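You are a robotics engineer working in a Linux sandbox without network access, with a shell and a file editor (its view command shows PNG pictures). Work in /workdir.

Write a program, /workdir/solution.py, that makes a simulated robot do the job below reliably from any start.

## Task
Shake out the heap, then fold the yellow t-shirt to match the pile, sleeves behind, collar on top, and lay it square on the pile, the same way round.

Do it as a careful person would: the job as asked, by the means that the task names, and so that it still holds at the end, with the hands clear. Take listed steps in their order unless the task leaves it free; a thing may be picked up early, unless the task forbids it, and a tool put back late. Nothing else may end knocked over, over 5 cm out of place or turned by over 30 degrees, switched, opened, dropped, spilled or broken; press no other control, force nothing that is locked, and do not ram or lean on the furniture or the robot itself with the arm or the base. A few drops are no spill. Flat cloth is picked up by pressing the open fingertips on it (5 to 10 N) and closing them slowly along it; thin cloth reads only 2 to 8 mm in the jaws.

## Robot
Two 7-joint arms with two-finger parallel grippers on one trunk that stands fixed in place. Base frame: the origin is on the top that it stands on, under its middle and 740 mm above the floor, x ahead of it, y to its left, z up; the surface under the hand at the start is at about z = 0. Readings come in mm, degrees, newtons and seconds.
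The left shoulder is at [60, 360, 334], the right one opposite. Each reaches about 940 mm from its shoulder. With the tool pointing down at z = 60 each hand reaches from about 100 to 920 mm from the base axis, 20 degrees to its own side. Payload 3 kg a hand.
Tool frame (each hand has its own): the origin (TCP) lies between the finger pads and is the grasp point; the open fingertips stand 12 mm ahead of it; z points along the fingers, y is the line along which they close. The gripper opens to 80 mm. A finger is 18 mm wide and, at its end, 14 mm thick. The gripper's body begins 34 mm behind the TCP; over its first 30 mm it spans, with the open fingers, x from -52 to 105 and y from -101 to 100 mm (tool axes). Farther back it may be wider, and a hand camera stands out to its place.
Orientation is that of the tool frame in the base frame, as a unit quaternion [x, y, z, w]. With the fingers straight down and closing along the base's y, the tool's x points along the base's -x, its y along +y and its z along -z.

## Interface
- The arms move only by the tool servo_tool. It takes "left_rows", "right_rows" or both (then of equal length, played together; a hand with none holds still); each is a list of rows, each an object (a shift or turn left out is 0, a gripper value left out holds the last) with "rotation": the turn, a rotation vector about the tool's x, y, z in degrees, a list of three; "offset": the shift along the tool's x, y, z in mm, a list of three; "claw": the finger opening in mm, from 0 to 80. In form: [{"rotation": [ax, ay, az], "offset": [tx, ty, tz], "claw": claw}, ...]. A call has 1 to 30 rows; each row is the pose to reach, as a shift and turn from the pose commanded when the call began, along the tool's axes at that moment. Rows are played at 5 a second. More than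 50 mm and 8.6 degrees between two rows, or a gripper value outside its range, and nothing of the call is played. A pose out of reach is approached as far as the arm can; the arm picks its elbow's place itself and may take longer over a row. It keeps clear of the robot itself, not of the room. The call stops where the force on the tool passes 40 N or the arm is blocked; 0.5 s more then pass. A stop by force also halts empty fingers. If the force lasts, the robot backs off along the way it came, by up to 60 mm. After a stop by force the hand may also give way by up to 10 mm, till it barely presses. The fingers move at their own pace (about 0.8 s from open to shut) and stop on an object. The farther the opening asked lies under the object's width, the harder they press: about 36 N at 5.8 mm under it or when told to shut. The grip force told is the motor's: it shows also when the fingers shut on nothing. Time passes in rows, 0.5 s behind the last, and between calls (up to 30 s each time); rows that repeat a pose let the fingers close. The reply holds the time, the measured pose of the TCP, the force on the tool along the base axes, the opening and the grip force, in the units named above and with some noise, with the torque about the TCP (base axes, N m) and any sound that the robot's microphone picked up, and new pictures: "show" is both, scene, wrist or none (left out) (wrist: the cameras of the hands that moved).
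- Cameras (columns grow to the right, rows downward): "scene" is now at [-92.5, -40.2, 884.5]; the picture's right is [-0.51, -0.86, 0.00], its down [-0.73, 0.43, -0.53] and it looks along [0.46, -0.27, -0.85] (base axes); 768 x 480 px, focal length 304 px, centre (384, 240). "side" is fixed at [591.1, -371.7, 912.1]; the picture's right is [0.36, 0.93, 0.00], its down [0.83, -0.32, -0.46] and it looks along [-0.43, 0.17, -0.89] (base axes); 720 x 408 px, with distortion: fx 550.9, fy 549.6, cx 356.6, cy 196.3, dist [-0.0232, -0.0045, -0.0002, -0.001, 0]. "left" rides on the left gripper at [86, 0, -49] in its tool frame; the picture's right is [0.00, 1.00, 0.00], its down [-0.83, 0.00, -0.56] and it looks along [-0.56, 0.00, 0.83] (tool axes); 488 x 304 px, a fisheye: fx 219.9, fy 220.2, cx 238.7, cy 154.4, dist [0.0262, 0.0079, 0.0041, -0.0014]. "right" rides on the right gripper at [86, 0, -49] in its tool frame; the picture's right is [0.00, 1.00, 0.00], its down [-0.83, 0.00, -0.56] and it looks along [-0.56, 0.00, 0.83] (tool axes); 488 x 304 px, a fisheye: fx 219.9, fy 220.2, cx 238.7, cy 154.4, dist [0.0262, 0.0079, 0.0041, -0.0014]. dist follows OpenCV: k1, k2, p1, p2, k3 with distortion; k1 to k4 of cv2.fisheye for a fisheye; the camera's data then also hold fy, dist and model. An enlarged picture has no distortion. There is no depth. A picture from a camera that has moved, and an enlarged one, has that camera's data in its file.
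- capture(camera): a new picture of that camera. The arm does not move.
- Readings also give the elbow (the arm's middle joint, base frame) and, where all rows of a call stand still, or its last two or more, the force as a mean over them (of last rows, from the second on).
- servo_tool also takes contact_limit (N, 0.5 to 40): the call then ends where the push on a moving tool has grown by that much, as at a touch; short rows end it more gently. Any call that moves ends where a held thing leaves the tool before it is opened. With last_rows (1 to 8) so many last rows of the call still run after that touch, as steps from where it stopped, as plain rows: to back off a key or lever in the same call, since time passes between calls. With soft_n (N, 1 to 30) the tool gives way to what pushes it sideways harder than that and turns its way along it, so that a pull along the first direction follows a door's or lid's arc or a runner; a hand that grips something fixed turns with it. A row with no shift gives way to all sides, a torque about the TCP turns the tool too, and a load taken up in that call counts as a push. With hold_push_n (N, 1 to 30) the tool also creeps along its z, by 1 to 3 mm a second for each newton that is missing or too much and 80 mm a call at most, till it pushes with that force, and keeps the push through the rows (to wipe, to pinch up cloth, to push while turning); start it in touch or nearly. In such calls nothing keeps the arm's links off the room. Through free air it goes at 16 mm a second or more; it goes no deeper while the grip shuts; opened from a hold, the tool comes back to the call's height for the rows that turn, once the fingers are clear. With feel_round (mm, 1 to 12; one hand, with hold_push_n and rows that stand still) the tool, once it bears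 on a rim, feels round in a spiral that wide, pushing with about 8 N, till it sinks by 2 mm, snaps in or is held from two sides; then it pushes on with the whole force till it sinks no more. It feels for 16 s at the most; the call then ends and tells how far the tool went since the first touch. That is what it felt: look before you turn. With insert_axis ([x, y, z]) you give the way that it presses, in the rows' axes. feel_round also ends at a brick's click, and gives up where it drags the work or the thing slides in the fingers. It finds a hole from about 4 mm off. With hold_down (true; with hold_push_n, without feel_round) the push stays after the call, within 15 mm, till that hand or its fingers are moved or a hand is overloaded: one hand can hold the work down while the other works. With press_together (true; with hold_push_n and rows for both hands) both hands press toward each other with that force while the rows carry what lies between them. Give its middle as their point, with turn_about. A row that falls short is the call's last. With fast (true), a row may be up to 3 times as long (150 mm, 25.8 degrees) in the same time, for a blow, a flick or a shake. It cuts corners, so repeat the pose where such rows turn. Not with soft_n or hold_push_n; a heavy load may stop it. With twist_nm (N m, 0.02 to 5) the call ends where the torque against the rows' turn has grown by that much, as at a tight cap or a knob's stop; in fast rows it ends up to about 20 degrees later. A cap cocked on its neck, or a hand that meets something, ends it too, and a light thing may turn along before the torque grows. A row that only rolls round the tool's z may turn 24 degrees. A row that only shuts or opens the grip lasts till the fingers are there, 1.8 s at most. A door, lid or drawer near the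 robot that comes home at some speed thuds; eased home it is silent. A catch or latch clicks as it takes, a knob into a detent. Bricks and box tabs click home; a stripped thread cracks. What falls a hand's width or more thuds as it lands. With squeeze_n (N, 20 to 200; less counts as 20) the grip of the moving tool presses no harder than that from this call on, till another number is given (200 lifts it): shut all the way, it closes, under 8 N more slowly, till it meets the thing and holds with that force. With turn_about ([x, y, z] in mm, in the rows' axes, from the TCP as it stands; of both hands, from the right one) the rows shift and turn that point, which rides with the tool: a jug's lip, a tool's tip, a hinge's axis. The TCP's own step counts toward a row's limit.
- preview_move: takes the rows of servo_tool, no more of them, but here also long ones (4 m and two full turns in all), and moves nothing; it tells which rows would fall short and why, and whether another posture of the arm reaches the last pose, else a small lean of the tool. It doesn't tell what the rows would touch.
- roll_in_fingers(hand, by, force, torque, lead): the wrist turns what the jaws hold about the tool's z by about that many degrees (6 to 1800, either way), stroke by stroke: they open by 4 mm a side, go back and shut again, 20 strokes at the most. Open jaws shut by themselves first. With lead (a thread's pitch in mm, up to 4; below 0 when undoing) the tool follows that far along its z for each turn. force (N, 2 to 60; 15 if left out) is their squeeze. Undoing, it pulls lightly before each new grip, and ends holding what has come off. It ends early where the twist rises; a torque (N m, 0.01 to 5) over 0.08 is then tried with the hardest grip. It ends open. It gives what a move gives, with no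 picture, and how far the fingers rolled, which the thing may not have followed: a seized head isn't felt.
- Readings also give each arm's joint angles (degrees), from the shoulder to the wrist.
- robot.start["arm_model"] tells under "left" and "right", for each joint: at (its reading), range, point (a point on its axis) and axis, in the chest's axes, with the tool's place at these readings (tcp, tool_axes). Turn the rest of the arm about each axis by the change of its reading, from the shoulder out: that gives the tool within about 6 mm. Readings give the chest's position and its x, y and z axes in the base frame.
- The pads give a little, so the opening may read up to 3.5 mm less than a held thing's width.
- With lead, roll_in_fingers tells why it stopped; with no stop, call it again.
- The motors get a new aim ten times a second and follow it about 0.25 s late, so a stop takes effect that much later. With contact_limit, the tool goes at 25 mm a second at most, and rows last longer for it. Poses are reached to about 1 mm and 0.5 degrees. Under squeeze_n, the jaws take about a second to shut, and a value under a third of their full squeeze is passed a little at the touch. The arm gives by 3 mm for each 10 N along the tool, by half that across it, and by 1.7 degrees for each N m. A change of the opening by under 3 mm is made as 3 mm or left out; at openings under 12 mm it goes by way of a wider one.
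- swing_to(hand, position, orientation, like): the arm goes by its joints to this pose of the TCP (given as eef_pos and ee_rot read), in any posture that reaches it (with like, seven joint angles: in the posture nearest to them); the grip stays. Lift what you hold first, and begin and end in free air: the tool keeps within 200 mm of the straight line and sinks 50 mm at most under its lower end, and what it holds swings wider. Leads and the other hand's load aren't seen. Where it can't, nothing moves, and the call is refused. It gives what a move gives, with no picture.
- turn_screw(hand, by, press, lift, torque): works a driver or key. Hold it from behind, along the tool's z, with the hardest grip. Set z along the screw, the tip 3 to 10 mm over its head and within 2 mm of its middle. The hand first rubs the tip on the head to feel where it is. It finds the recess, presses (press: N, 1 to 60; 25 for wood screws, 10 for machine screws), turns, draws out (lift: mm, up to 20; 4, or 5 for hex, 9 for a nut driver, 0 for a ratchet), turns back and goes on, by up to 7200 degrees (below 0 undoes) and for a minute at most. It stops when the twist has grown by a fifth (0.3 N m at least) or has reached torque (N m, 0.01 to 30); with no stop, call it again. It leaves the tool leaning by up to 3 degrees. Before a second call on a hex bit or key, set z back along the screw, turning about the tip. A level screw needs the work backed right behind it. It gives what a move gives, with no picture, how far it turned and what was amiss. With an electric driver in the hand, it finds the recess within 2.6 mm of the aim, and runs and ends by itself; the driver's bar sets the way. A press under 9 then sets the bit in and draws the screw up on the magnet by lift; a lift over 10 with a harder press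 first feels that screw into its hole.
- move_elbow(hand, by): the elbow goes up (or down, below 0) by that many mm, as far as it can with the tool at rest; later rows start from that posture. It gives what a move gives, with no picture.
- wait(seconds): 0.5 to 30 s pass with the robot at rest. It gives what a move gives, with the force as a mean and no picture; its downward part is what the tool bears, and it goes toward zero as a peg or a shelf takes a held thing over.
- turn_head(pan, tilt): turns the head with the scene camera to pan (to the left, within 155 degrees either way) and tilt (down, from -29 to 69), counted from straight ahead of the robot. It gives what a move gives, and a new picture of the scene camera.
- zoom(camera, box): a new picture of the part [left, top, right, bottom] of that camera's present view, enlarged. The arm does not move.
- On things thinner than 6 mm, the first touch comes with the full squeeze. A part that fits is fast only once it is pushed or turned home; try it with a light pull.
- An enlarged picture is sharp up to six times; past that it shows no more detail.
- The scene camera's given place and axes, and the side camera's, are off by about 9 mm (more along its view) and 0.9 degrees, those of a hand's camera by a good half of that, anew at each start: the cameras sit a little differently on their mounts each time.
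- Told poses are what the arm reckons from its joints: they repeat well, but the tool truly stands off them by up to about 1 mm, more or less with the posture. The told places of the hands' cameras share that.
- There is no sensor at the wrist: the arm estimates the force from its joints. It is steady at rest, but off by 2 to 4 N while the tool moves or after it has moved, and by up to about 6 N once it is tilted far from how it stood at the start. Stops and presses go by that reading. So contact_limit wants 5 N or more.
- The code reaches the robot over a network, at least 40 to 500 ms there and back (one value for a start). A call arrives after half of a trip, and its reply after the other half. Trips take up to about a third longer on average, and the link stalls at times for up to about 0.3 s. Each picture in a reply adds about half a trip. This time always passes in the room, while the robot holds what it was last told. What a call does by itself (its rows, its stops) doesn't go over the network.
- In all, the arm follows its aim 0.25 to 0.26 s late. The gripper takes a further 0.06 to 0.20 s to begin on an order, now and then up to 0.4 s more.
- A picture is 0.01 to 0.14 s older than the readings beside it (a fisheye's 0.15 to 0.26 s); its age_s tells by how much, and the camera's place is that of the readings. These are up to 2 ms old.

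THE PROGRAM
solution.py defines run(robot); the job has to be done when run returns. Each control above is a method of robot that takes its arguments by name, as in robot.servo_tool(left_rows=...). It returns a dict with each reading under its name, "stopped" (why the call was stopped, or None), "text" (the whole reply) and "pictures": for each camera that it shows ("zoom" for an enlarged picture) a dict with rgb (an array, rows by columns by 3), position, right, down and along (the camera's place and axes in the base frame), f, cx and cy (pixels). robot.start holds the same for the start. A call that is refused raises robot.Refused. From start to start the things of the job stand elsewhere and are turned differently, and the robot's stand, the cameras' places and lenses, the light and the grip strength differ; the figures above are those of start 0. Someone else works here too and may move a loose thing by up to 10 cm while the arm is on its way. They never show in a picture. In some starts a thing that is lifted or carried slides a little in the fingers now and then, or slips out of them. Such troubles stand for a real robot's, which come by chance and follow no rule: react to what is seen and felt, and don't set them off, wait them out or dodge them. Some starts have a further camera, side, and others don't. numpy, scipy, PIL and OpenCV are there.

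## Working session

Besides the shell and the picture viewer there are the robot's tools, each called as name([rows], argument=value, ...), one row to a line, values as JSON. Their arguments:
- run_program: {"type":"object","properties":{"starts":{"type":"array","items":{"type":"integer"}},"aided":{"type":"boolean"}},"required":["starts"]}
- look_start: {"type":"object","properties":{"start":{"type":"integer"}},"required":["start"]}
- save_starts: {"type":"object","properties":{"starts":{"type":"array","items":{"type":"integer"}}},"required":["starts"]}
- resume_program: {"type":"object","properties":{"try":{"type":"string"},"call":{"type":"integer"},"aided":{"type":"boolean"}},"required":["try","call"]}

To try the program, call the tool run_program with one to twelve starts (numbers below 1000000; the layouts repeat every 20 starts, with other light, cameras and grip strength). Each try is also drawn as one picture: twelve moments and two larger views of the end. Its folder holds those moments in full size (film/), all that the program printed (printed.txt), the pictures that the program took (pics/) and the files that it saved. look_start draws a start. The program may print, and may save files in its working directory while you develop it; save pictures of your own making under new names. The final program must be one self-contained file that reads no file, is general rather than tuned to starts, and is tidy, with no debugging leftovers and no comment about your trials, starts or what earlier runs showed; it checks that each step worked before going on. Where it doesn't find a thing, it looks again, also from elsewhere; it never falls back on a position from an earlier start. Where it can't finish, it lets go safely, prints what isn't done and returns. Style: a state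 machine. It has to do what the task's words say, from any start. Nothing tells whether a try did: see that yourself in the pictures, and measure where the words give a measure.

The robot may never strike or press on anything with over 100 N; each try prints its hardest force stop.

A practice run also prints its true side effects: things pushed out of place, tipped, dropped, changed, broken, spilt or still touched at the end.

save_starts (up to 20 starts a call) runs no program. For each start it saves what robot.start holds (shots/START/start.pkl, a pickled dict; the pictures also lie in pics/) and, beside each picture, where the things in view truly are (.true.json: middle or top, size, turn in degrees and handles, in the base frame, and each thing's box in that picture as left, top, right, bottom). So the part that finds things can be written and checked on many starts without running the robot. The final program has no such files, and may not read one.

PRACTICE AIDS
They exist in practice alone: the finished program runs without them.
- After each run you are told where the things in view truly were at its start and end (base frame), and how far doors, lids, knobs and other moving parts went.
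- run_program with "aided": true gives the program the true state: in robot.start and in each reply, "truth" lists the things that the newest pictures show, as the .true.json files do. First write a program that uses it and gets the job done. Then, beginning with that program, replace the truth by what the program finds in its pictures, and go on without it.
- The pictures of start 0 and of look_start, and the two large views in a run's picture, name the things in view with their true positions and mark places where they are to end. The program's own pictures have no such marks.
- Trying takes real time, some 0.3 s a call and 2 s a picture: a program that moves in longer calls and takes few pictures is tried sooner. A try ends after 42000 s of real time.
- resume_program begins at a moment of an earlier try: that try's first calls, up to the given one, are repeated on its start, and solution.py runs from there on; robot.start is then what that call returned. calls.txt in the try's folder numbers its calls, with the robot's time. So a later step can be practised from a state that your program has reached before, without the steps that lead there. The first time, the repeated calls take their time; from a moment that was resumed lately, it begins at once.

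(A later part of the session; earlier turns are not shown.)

```bash
cd /workdir; for s in 16 9 7 8 2; do echo == $s; grep "^  s\|^LAY\|PREVIEW" runs/015_start$s/log.txt | sed 's/ w[0-9.]* f/ f/g; s/ r[0-9]* s/ s/' | awk '/^LAY/{n++} n>=('$s'==16?1:2)' | tail -n +5 | head -7 | cut -c1-200; done; python3 - <<'E'
import cv2,glob,numpy as np
fs=[sorted(glob.glob(f'runs/015_start{s}/film/*'))[-1] for s in (16,9,7,2)]
ims=[cv2.imread(f) for f in fs]; print(ims[0].shape)
cv2.imwrite('/tmp/a.png',np.vstack([np.hstack(ims[:2]),np.hstack(ims[2:])]))
E
```

```text
== 16
  swing_to  s105 l[512,-271,130] f[-1,0,-2] q[45,60,13] el[270,125,420] r[430,-520,130] f[2,0,0] q[-10,-1,-13] el[132,-392,651] 
  servo_tool s108 l[483,-274,125] f[1,-2,-2] q[46,57,13] el[262,127,441] r[362,-326,125] f[0,0,-1] q[-8,-15,20] el[56,-332,659] 
  servo_tool s112 l[482,-274,251] f[0,0,-1] q[42,57,19] el[270,132,438] r[361,-326,251] f[1,-1,-2] q[-11,-33,19] el[-39,-314,642] 
  servo_tool s118 l[197,172,306] f[0,2,-2] q[27,-40,24] el[-83,395,626] r[244,49,304] f[1,-1,-2] q[39,-20,15] el[22,-363,658] 
  servo_tool s122 l[244,192,257] f[1,0,-2] q[84,-40,-44] el[101,523,614] r[293,69,258] f[2,0,-1] q[37,-4,14] el[94,-309,655] stopped in row 6 (left hand): the arm was blocked (forearm on something out
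  servo_tool s124 l[242,191,264] f[0,0,-1] q[84,-40,-42] el[99,523,614] r[293,69,266] f[0,-1,-1] q[36,-5,14] el[90,-313,656] stopped in row 4 (left hand): the arm was blocked (forearm on something out
  swing_to  s126 l[243,191,264] f[0,0,0] q[84,-40,-42] el[99,523,614] r[293,69,266] f[0,-1,-1] q[36,-5,14] el[90,-313,656] stopped (left hand): the arm was blocked (forearm on something outside); the 
== 9
  swing_to  s141 l[509,-280,130] f[-2,2,1] q[46,64,14] el[269,117,399] r[432,-524,130] f[0,0,-1] q[-13,0,-11] el[134,-393,650] 
  servo_tool s146 l[461,-286,124] f[-1,-1,0] q[36,61,34] el[284,142,428] r[343,-324,125] f[-1,0,-1] q[53,-29,-63] el[46,-500,629] 
   PREVIEW right hand would fall short: row 3, 4, 5, 8 (row 3: the arm would meet the robot's body; short by 20.0 mm and 0.0 degrees; no clear posture reaches the last pose from here; it does with the
  servo_tool s149 l[461,-285,248] f[-2,0,-2] q[39,68,40] el[273,119,393] r[343,-324,248] f[-1,1,-2] q[57,-46,-49] el[9,-552,593] 
  servo_tool s154 l[290,98,299] f[-2,-1,1] q[-97,42,144] el[88,527,614] r[234,-10,305] f[0,1,-2] q[92,-33,-29] el[105,-470,638] stopped in row 18 (left hand): the arm was blocked (forearm on something
  servo_tool s155 l[291,98,299] f[-1,1,1] q[-97,42,144] el[89,527,613] r[234,-10,305] f[0,1,-2] q[92,-33,-29] el[105,-469,639] stopped in row 1 (left hand): the arm was blocked (forearm on something o
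  servo_tool s158 l[290,98,304] f[-1,2,0] q[-102,40,149] el[72,515,621] r[234,-11,313] f[0,1,0] q[92,-34,-28] el[102,-472,638] stopped in row 4 (left hand): the arm was blocked; the commanded pose is 
== 7
  swing_to  s145 l[508,-280,130] f[0,2,0] q[46,64,13] el[267,117,402] r[432,-525,130] f[0,0,1] q[-13,0,-11] el[134,-393,650] 
  servo_tool s150 l[461,-285,125] f[0,2,0] q[22,77,67] el[323,171,376] r[342,-324,125] f[1,0,1] q[-37,-28,62] el[12,-232,631] 
   PREVIEW right hand would fall short: row 3, 4 (row 3: joint 4 at its end (1 is at the shoulder); short by 8.0 mm and 0.0 degrees; no clear posture reaches the last pose from here; it does with the 
  servo_tool s155 l[461,-285,222] f[-2,2,-1] q[35,87,102] el[269,112,370] r[343,-324,227] f[-1,-1,1] q[-43,-44,52] el[-29,-190,598] 
  servo_tool s160 l[249,37,299] f[0,3,-1] q[-53,65,120] el[278,531,507] r[301,-64,302] f[1,-1,1] q[-3,-42,47] el[-107,-291,606] stopped in row 18 (left hand): the arm was blocked (upper arm on somethi
   PREVIEW left hand would fall short: row 4 (row 4: the arm would meet the other arm; short by 19.0 mm and 4.0 degrees; another posture of the arm reaches the last pose)
  servo_tool s163 l[231,75,276] f[0,4,-1] q[-54,64,119] el[276,533,508] r[284,-19,279] f[0,0,2] q[16,-27,34] el[-33,-339,646] stopped in row 4 (left hand): the arm was blocked (upper arm on something 
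== 8
  swing_to  s138 l[508,-280,130] f[0,0,1] q[46,64,13] el[268,117,401] r[431,-524,130] f[1,1,-1] q[-12,0,-12] el[134,-393,650] 
  servo_tool s142 l[461,-286,124] f[0,-1,1] q[20,84,80] el[328,174,350] r[344,-324,125] f[1,1,-2] q[-38,-28,62] el[14,-231,631] 
   PREVIEW right hand would fall short: row 3, 4, 6 (row 3: joint 4 at its end (1 is at the shoulder); short by 8.0 mm and 0.0 degrees; another posture of the arm reaches the last pose)
  servo_tool s146 l[460,-285,229] f[0,-1,0] q[35,81,84] el[270,113,372] r[342,-325,249] f[0,0,0] q[-42,-46,49] el[-41,-186,592] 
  servo_tool s151 l[327,28,303] f[0,-1,1] q[-54,63,113] el[278,531,507] r[313,-80,303] f[0,1,0] q[-9,-47,51] el[-123,-266,588] stopped in row 16 (left hand): the arm was blocked (forearm on something 
  servo_tool s153 l[320,34,297] f[0,-1,0] q[-54,62,113] el[277,531,509] r[310,-62,296] f[1,1,-2] q[-8,-44,52] el[-110,-271,598] stopped in row 3 (left hand): the arm was blocked (forearm on something 
  servo_tool s155 l[320,34,402] f[0,-1,0] q[-53,61,124] el[266,523,528] r[310,-61,401] f[0,0,-1] q[-8,-47,42] el[-119,-279,595] 
== 2
  swing_to  s131 l[508,-280,130] f[2,0,1] q[46,64,14] el[268,117,401] r[432,-524,130] f[0,-1,1] q[-12,0,-12] el[134,-393,650] 
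  servo_tool s135 l[461,-286,125] f[-4,0,1] q[20,84,79] el[328,174,352] r[343,-324,126] f[0,0,-1] q[-38,-29,62] el[12,-230,630] 
   PREVIEW right hand would fall short: row 3, 4, 6 (row 3: joint 4 at its end (1 is at the shoulder); short by 8.0 mm and 0.0 degrees; no clear posture reaches the last pose from here; it does with t
  servo_tool s139 l[461,-286,229] f[-1,0,-1] q[35,83,88] el[270,112,372] r[343,-324,249] f[0,0,0] q[-42,-46,50] el[-40,-186,592] 
  servo_tool s143 l[299,4,302] f[2,-4,-2] q[-52,69,110] el[296,535,476] r[257,-112,302] f[-1,0,0] q[-8,-57,51] el[-167,-264,549] stopped in row 15 (right hand): the arm was blocked (upper arm on somet
  servo_tool s144 l[297,10,300] f[2,-4,2] q[-53,69,111] el[293,540,475] r[256,-107,300] f[0,-1,1] q[-8,-57,51] el[-166,-265,550] stopped in row 2 (right hand): the arm was blocked (upper arm on someth
  servo_tool s146 l[297,9,406] f[0,-1,0] q[-51,67,123] el[287,529,498] r[255,-108,406] f[-1,0,-3] q[-9,-57,41] el[-160,-270,558] 
(400, 640, 3)
```

View /tmp/a.png

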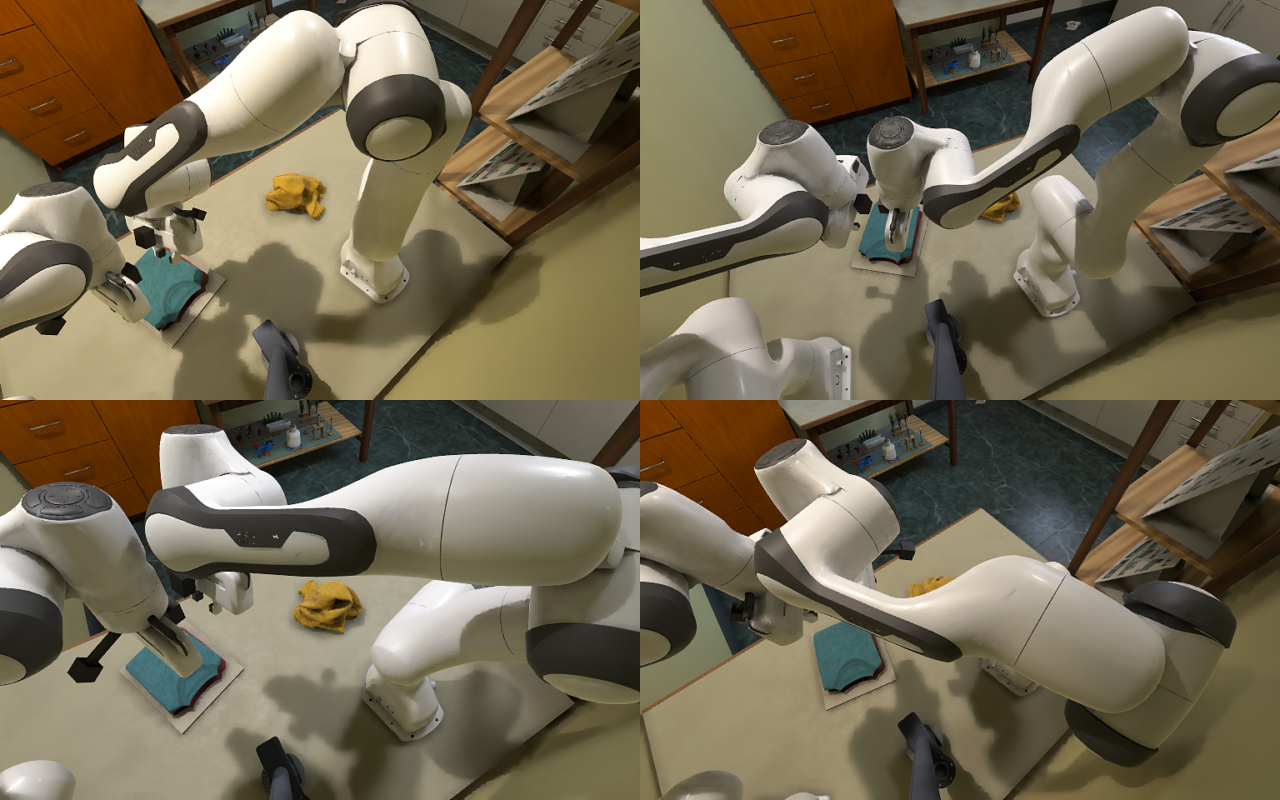

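```bash
cd /workdir; wc -l dev/main.py; sed -n 1,420p dev/main.py
```

```text
924 dev/main.py
"""Shake out a heaped t-shirt, fold it like those on the pile and lay it on them.

The shirt is opened by pinching, lifting, shaking and dragging it over the table. After each
such move its outline is matched with a pattern, which tells where to take hold next. Once it
lies flat and front up, both sides are folded behind it in one move, and the strip that results
is laid on the pile doubled over, collar on top.

Lengths are in mm and angles in degrees, in the base frame unless noted.
"""
import itertools
import math
import json, time  # DEV

import cv2
import numpy as np
from scipy.ndimage import gaussian_filter1d, maximum_filter1d
from scipy.optimize import least_squares
from scipy.spatial import cKDTree
from scipy.spatial.transform import Rotation

HANDS = ("left", "right")
BASE = {"left": np.array([60.0, 360.0]), "right": np.array([60.0, -360.0])}
REACH = (215, 790)              # distances from an arm's base at which it can pinch
WRIST = 207                     # from the TCP back to the wrist
LENS = np.array([86, 0, -49])   # the hand camera in the tool frame
LENS_TILT = 34                  # lean of the tool that points its camera straight down
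TABLE_X, TABLE_Y = (130, 595), (-735, 580)
OVER_WORK = (446, -370, 649)    # the place of the right hand's camera for a look at the shirt
HOVER, SWING_ROOM = 130, 330    # how high over the table and how far apart the hands swing
PINCH_OPENING, PINCH_PUSH, HELD_WIDTH = 34, 9, 0.8

# One half of the flat shirt as (across, along), from the middle of the hem to that of the neck.
PATTERN = np.array([[0, 0], [153, 0], [158, 255], [183, 238], [238, 312], [139, 386], [53, 430],
                    [30, 417], [0, 414]], float)
HEM, FLANK, UNDERARM, CUFF, SLEEVE, SHOULDER, NECK = range(7)   # the edges between these points
EDGE_WEIGHT = np.array([1, 0.7, 2.5, 1.5, 1.2, 1.2, 1.5, 1.5])
HEM_CORNER, SLEEVE_TIP, LENGTH = PATTERN[1], PATTERN[4], PATTERN[6, 1]
MARGIN = 22                     # how far inside an edge the cloth is pinched

MAX_MOVES = 30
PATIENCE = {"point": MAX_MOVES, "side": 3}      # how often in a row a hold may be used, if more than once
LOG, LIMIT = None, 62  # DEV
def say(*a): print(*a, file=LOG, flush=True)  # DEV
def ri(v): return [int(round(x)) for x in v]  # DEV


class Trouble(Exception):
    """A step did not go as it should."""


# ------------------------------------------------------------------------------------ geometry

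def direction(angle):
    return np.array([math.cos(math.radians(angle)), math.sin(math.radians(angle))])


def bearing(vector):
    return math.degrees(math.atan2(vector[1], vector[0]))


def wrap(angle, middle=0):
    return (angle - middle + 180) % 360 - 180 + middle


def turn_matrix(angle):
    return np.column_stack([direction(angle), direction(angle + 90)])


def distance(a, b):
    return float(np.linalg.norm(np.subtract(a, b)))


def pointing_down(yaw, lean=(0, 0)):
    """The tool turned by yaw about the vertical, its wrist leaning by the vector lean."""
    return (Rotation.from_rotvec([-lean[1], lean[0], 0], degrees=True)
            * Rotation.from_euler("z", yaw, degrees=True) * Rotation.from_quat([0, 1, 0, 0]))


def easing(hand, wrist, height):
    """The shift of a wrist that keeps its arm from folding up too tightly or stretching out too far."""
    outward = np.subtract(wrist, BASE[hand])
    radius = np.linalg.norm(outward)
    nearest = np.interp(height, [20, 200], [305, 345])
    farthest = 88 + math.sqrt(690 ** 2 - (height - 127) ** 2)
    return (np.clip(radius, nearest, farthest) - radius) * outward / radius


def easing_lean(hand, place, height):
    shift = easing(hand, place, height)
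    lean = math.degrees(math.asin(min(1, np.linalg.norm(shift) / WRIST)))
    return min(lean, np.interp(height, [20, 100], [15, 35])) * direction(bearing(shift))


def raised(poses, height):
    """The poses lifted together and, once clear of the cloth, shifted to ease the arms."""
    shift = sum(easing(hand, (position - rotation.apply([0, 0, WRIST]))[:2], position[2] + height)
                for hand, (position, rotation) in poses.items()) * np.interp(height, [35, 100], [0, 1])
    return {hand: (position + [*shift, height], rotation) for hand, (position, rotation) in poses.items()}


def pose(hand, place, height, yaw, lean=None):
    lean = easing_lean(hand, place, height) if lean is None else lean
    return np.array([*place, height], float), pointing_down(yaw, lean)


def pair(middle, height, span, heading):
    """Poses of both hands on a line; heading points from the right hand to the left."""
    half = direction(heading) * span / 2
    return {"left": pose("left", middle + half, height, heading - 180),
            "right": pose("right", middle - half, height, heading)}


def close_pair(middle, height, span, heading):
    """As pair, for hands so close that they have to lean a little apart, and otherwise alike."""
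    along = direction(heading)
    places = {"left": middle + along * span / 2, "right": middle - along * span / 2}
    apart = {"left": along * np.interp(heading, [25, 60], [12, 6]),
             "right": along * np.interp(heading, [25, 60], [-1, -6])}
    common = np.interp(height, [40, 130], [0, 1]) * sum(
        easing_lean(hand, places[hand] + WRIST * np.radians(apart[hand]), height) for hand in HANDS)
    return {hand: pose(hand, places[hand], height, yaw, common + apart[hand])
            for hand, yaw in zip(HANDS, (heading - 180, heading))}


def can_pinch(hand, place):
    return (REACH[0] < distance(place, BASE[hand]) < REACH[1]
            and TABLE_X[0] < place[0] < TABLE_X[1] and TABLE_Y[0] < place[1] < TABLE_Y[1])


def can_hold(left, right):
    return (can_pinch("left", left) and can_pinch("right", right) and distance(left, right) > 230
            and distance(left, BASE["right"]) > 235 and 15 < wrap(bearing(left - right), 90) < 155)


# ---------------------------------------------------------------------------------------- arms

class Arms:
    """Moves the hands to poses in the base frame and keeps the newest readings."""

    def __init__(self, robot):
        self.robot = robot
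        self.readings = robot.start
        self.shut = set()
        self.t0 = time.time()  # DEV

    def report(self, tag):  # DEV
        s = self.readings  # DEV
        say("  %-9s r%d s%.0f" % (tag, time.time() - self.t0, s["time_s"]), " ".join("%s%s w%.1f f%s q%s el%s" % (h[0], ri(s[h + "_eef_pos"]), s[h + "_grip_width"], ri(s[h + "_ft_force"]), ri(s[h + "_joint angles"][:3]), ri(s[h + "_elbow"])) for h in HANDS).replace(", ", ","), (s.get("stopped") or "")[:80])  # DEV

    def snap(self, tag):  # DEV
        rgb = self.robot.capture(camera="right")["pictures"]["right"]["rgb"]  # DEV
        cv2.imwrite(f"snap_{self.readings['time_s']:05.1f}_{tag}.jpg", rgb[::-1, 391:87:-1, ::-1])  # DEV

    def call(self, name, **arguments):
        try:
            reply = getattr(self.robot, name)(**arguments)
        except self.robot.Refused as refusal:
            raise Trouble(f"{name} was refused: {refusal}") from refusal
        if "left_eef_pos" in reply:
            self.readings = reply
            self.report(name)  # DEV
        return reply

    def pose(self, hand):
        return (np.array(self.readings[hand + "_eef_pos"], float),
                Rotation.from_quat(self.readings[hand + "_ee_rot"]))

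    def holding(self):
        return {hand for hand in self.shut if self.readings[hand + "_grip_width"] > HELD_WIDTH}

    def check_hold(self):
        if self.holding() != self.shut:
            raise Trouble("the cloth is not in the fingers")

    def play(self, steps, claws=None, may_stop=False, **options):
        """Plays steps (each a pose per hand) as rows, with the given finger opening per row."""
        for first in range(0, len(steps), 30):
            rows = {}
            for hand in steps[0]:
                origin, frame = self.pose(hand)
                rows[hand + "_rows"] = [
                    {"offset": frame.inv().apply(step[hand][0] - origin).tolist(),
                     "rotation": (frame.inv() * step[hand][1]).as_rotvec(degrees=True).tolist(),
                     **({"claw": float(claws[i])} if claws else {})}
                    for i, step in enumerate(steps[first:first + 30], first)]
            stopped = self.call("servo_tool", **rows, **options)["stopped"]
            if stopped and may_stop:
                return
            if stopped:
                raise Trouble(stopped)

    def move(self, *waypoints, stride=46, claw=None, **options):
        """Goes through the waypoints in straight lines and checks that the hands arrive."""
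        steps, last = [], {hand: self.pose(hand) for hand in waypoints[0]}
        for goal in waypoints:
            shift = {hand: goal[hand][0] - last[hand][0] for hand in goal}
            turn = {hand: (goal[hand][1] * last[hand][1].inv()).as_rotvec(degrees=True) for hand in goal}
            count = max(1, *(math.ceil(max(np.linalg.norm(shift[hand]) / stride,
                                           np.linalg.norm(turn[hand]) / 7.5)) for hand in goal))
            steps += [{hand: (last[hand][0] + shift[hand] * part,
                              Rotation.from_rotvec(turn[hand] * part, degrees=True) * last[hand][1])
                       for hand in goal} for part in np.arange(1, count + 1) / count]
            last = goal
        self.play(steps, None if claw is None else [claw] * len(steps), **options)
        if not options.get("may_stop") and any(distance(self.pose(hand)[0], last[hand][0]) > 12 for hand in last):
            say("   TEXT", self.readings["text"][:100], self.readings["text"][-200:])  # DEV
            raise Trouble("a hand fell short of its goal")

    def swing(self, hand, goal):
        """Goes to the pose by the joints, ending with the elbow up."""
        position, rotation = goal
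        side = -1 if hand == "left" else 1
        azimuth = bearing((position - rotation.apply([0, 0, WRIST]))[:2] - BASE[hand])
        roll = wrap(side * (azimuth - bearing(rotation.apply([0, 1, 0])) + 90), -45)
        posture = [side * azimuth, 0.0, 0.0, 120.0, 0.0, 60.0, float(np.clip(roll, -205, 115))]
        for _ in range(3):
            try:
                reply = self.call("swing_to", hand=hand, position=position.tolist(),
                                  orientation=rotation.as_quat().tolist(), like=posture)
            except Trouble:     # no way was found and nothing moved
                say("   no way")  # DEV
                continue
            if reply["stopped"] or distance(self.pose(hand)[0], position) > 12:
                raise Trouble(reply["stopped"] or "a hand fell short of its goal")
            return
        self.move({hand: goal})

    def shifted(self, hands, shift):
        return {hand: (self.pose(hand)[0] + shift, self.pose(hand)[1]) for hand in hands}

    def pinch(self, grips, opening):
        """Presses the open fingertips on the cloth at these poses and shuts them along it."""
        hover = raised(grips, HOVER)
        room = max(0, SWING_ROOM - distance(grips["left"][0], grips["right"][0])) if "left" in grips else 0
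        self.swing("right", (hover["right"][0] + [0.2 * room, -room, 0], hover["right"][1]))
        if "left" in grips:
            self.swing("left", hover["left"])
        self.move(hover, *(raised(grips, height) for height in (60, 33, 21)), claw=opening)
        self.shut = set(grips)
        self.play([self.shifted(grips, 0)] * 5, [opening] * 4 + [0], hold_push_n=PINCH_PUSH)
        self.check_hold()

    def pull_taut(self, middle, height, heading, longest, slack):
        """Moves the hands apart until the cloth resists; returns their distance less the slack."""
        self.move(pair(middle, height, longest, heading), stride=10, contact_limit=5, may_stop=True)
        self.check_hold()
        span = distance(self.pose("left")[0], self.pose("right")[0]) - slack
        self.move(pair(middle, height, span, heading))
        return span

    def shake(self):
        jerks = [(55, 0, 45)] * 2 + [(-55, 0, -35)] * 2
        self.play([self.shifted(self.shut, shift) for shift in jerks * 2 + [0] * 3], fast=True)
        self.check_hold()

    def release(self, hands, opening=45):
        """Opens the fingers and draws them up out of the cloth."""
        self.shut -= set(hands)
        steps = [raised(self.shifted(hands, 0), height) for height in (0, 12, 35, 60, 85, 105)]
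        self.play(steps, [opening] * len(steps))

    def park_left(self):
        parked = pose("left", (450, 380), 300, 0)
        if distance(self.pose("left")[0], parked[0]) > 12:
            self.swing("left", parked)

    def photograph(self, lens, yaw=0, tilt=0):
        """A picture from the right hand's camera, brought to the place lens."""
        rotation = pointing_down(yaw, direction(yaw) * (LENS_TILT + tilt))
        self.swing("right", (np.array(lens, float) - rotation.apply(LENS), rotation))
        self.call("wait", seconds=0.5)
        return self.call("zoom", camera="right", box=[130, 30, 350, 230])["pictures"]["zoom"]


# -------------------------------------------------------------------------------------- vision

class Camera:
    """A picture from the hand camera, corrected for the error of its mount (shift and turn)."""

    def __init__(self, picture, error):
        axes = np.array([picture["right"], picture["down"], picture["along"]], float)
        self.rgb = picture["rgb"]
        self.position = np.array(picture["position"]) + error[:3] @ axes
        self.axes = Rotation.from_rotvec(error[3:], degrees=True).as_matrix() @ axes
        self.focal = picture["f"]
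        self.centre = np.array([picture["cx"], picture["cy"]]) - 0.5

    def rays(self, pixels):
        rays = np.column_stack([(pixels - self.centre) / self.focal, np.ones(len(pixels))]) @ self.axes
        return rays / np.linalg.norm(rays, axis=1, keepdims=True)

    def pixels(self, points):
        local = (points - self.position) @ self.axes.T
        return (local[..., :2] / local[..., 2:] * self.focal + self.centre).astype(np.float32)


def mount_error(pictures):
    """The error of the camera's mount at which the rays to features seen in two pictures meet."""
    sift, features, matches = cv2.SIFT_create(600, contrastThreshold=0.02), [], []
    for picture in pictures:
        grey = cv2.createCLAHE(3, (4, 4)).apply(cv2.cvtColor(picture["rgb"], cv2.COLOR_RGB2GRAY))
        points, marks = sift.detectAndCompute(grey[:int(0.92 * len(grey))], None)   # above the fingers
        features.append((np.array([point.pt for point in points]), marks))
    for i, (here, these) in enumerate(features):
        for j, (there, those) in enumerate(features[:i]):
            if min(len(here), len(there)) > 1:
                good = [a for a, b in cv2.BFMatcher().knnMatch(these, those, k=2) if a.distance < 0.75 * b.distance]
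                matches.append((i, j, here[[a.queryIdx for a in good]], there[[a.trainIdx for a in good]]))

    def residuals(error, tolerance):
        cameras = [Camera(picture, error) for picture in pictures]
        terms = [error / [8, 8, 12, 1, 1, 1]]
        for i, j, here, there in matches:
            a, b, base = cameras[i].rays(here), cameras[j].rays(there), cameras[j].position - cameras[i].position
            gap = np.cross(a, b) @ base * cameras[i].focal / np.sqrt(
                (np.cross(a, base) ** 2).sum(1) + (np.cross(b, base) ** 2).sum(1))
            terms.append(np.sign(gap) * tolerance * np.sqrt(np.log1p((gap / tolerance) ** 2)))
        return np.concatenate(terms)

    error = np.zeros(6)
    for tolerance in (4, 1, 0.5):
        error = least_squares(residuals, error, args=(tolerance,)).x
    return error


class TopView:
    """A picture redrawn as a map of the plane at some height."""
    CELL = 1.5

    def __init__(self, camera, height):
        self.origin = np.array([700, camera.position[1] + 400])
        self.rgb = self.resample(camera, height)
        self.colour = cv2.GaussianBlur(self.rgb, (0, 0), 1.0).astype(np.float32) + 4
        x, y = np.moveaxis(self.places, -1, 0)
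        self.on_table = (x > TABLE_X[0]) & (x < TABLE_X[1]) & (y > TABLE_Y[0]) & (y < TABLE_Y[1]) & self.rgb.any(2)

    def resample(self, camera, height):
        self.places = self.origin - self.CELL * np.moveaxis(np.mgrid[:420, :534], 0, -1)
        pixels = camera.pixels(np.dstack([self.places, np.full(self.places.shape[:2], height)]))
        return cv2.remap(camera.rgb, pixels, None, cv2.INTER_LINEAR)

    def yellow(self):
        red, green, blue = np.moveaxis(self.colour, -1, 0)
        mask = ((blue < 0.52 * green) & (green > 0.52 * red) & (green < red) & (red > 35)).astype(np.uint8)
        broad = cv2.morphologyEx(mask, cv2.MORPH_OPEN, np.ones((13, 1)))   # not the table's narrow trim
        mask = np.where(self.places[..., 0] > TABLE_X[1] - 10, broad, mask)
        return mask * (self.places[..., 1] > TABLE_Y[0])

    def shirt(self):
        return Outline.largest(self, self.yellow())

    def top_of_pile(self):
        """The largest patch of one colour that is neither the table nor the shirt."""
        tint = np.log(self.colour[..., [0, 2]] / self.colour[..., 1:2])
        free = self.on_table & (cv2.dilate(self.yellow(), np.ones((7, 7))) == 0)
        from_table = np.linalg.norm(tint - np.median(tint[free], 0), axis=2)
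        patch = Outline.largest(self, free & (from_table > 0.35))
        if patch is None:
            return None
        from_own = np.linalg.norm(tint - np.median(tint[patch.mask], 0), axis=2)
        return Outline.largest(self, free & (from_own < from_table))


class Outline:
    """A patch in a top view, with its edge as evenly spaced points, counterclockwise, and outward normals."""
    STEP = 3

    @classmethod
    def largest(cls, view, mask):
        mask = cv2.morphologyEx(mask.astype(np.uint8), cv2.MORPH_OPEN, np.ones((3, 3)))
        mask = cv2.morphologyEx(mask, cv2.MORPH_CLOSE, np.ones((3, 3)))
        contour = max(cv2.findContours(mask, cv2.RETR_EXTERNAL, cv2.CHAIN_APPROX_NONE)[0],
                      key=cv2.contourArea, default=None)
        if contour is None or cv2.contourArea(contour) * view.CELL ** 2 < 6000:
            return None
        return cls(view, contour, mask)

    def __init__(self, view, contour, coloured):
        self.view = view
        self.mask = cv2.drawContours(np.zeros_like(coloured), [contour], 0, 1, -1) > 0
        self.points = view.places[self.mask]
        self.area = len(self.points) * view.CELL ** 2
        self.print_points = view.places[self.mask & (coloured == 0)]
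        edge = gaussian_filter1d(view.places[contour[:, 0, 1], contour[:, 0, 0]], 2, axis=0, mode="wrap")
        if cv2.contourArea(edge.astype(np.float32), True) < 0:
            edge = edge[::-1]
        edge = np.vstack([edge, edge[0]])
        walked = np.append(0, np.cumsum(np.linalg.norm(np.diff(edge, axis=0), axis=1)))
        self.edge = np.column_stack([np.interp(np.arange(0, walked[-1], self.STEP), walked, axis) for axis in edge.T])
        tangent = np.roll(self.edge, -2, 0) - np.roll(self.edge, 2, 0)
        self.normals = tangent[:, ::-1] * [1, -1] / (np.linalg.norm(tangent, axis=1, keepdims=True) + 1e-9)

    def corners(self, inset):
        """The pointed places of the edge, sharpest first: (tip, place to pinch, bluntness)."""
        radius, found = 40, []
        near = cKDTree(self.points).query_ball_point(self.edge, radius)
        bluntness = np.array([len(inside) for inside in near]) * self.view.CELL ** 2 / (math.pi * radius ** 2)
        for i in np.argsort(bluntness):
            tip = self.edge[i]
            if bluntness[i] < 0.45 and all(distance(tip, other[0]) > 45 for other in found):
                inward = bearing(self.points[near[i]].mean(0) - tip)
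                found.append((tip, tip + inset * direction(inward), bluntness[i]))
        return found

    def foothold(self, place, yaw, opening):
        """The place nearest to this one at which both open fingertips stand well on the cloth."""
        near = self.points[np.linalg.norm(self.points - place, axis=1) < 28]
        cloth, edge = cKDTree(self.points), cKDTree(self.edge)
        for shift in (-1, 0, 1):
            tips = near + shift * (opening / 2 + 7) * direction(yaw + 90)
            near = near[(cloth.query(tips)[0] < self.view.CELL) & (edge.query(tips)[0] > 7)]
        return min(near, key=lambda point: distance(point, place), default=place)

    def walk(self, index, length):
        """The point of the edge so far counterclockwise from the one with this index."""
        return self.edge[(index + round(length / self.STEP)) % len(self.edge)]

    def bend(self, index, reach):
        """How far the edge turns here, seen over the length reach either way; convex is positive."""
        here = self.walk(index, 0)
```

```bash
cd /workdir; ls runs | tail -30
```

```text
010_start16
010_start2
010_start3
010_start4
010_start5
010_start6
010_start7
010_start8
010_start9
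011_start0
011_start1
011_start14
011_start16
011_start2
011_start3
011_start4
011_start5
011_start6
011_start7
011_start8
011_start9
012_start4
013_start14
014_start4
015_start14
015_start16
015_start2
015_start7
015_start8
015_start9
```

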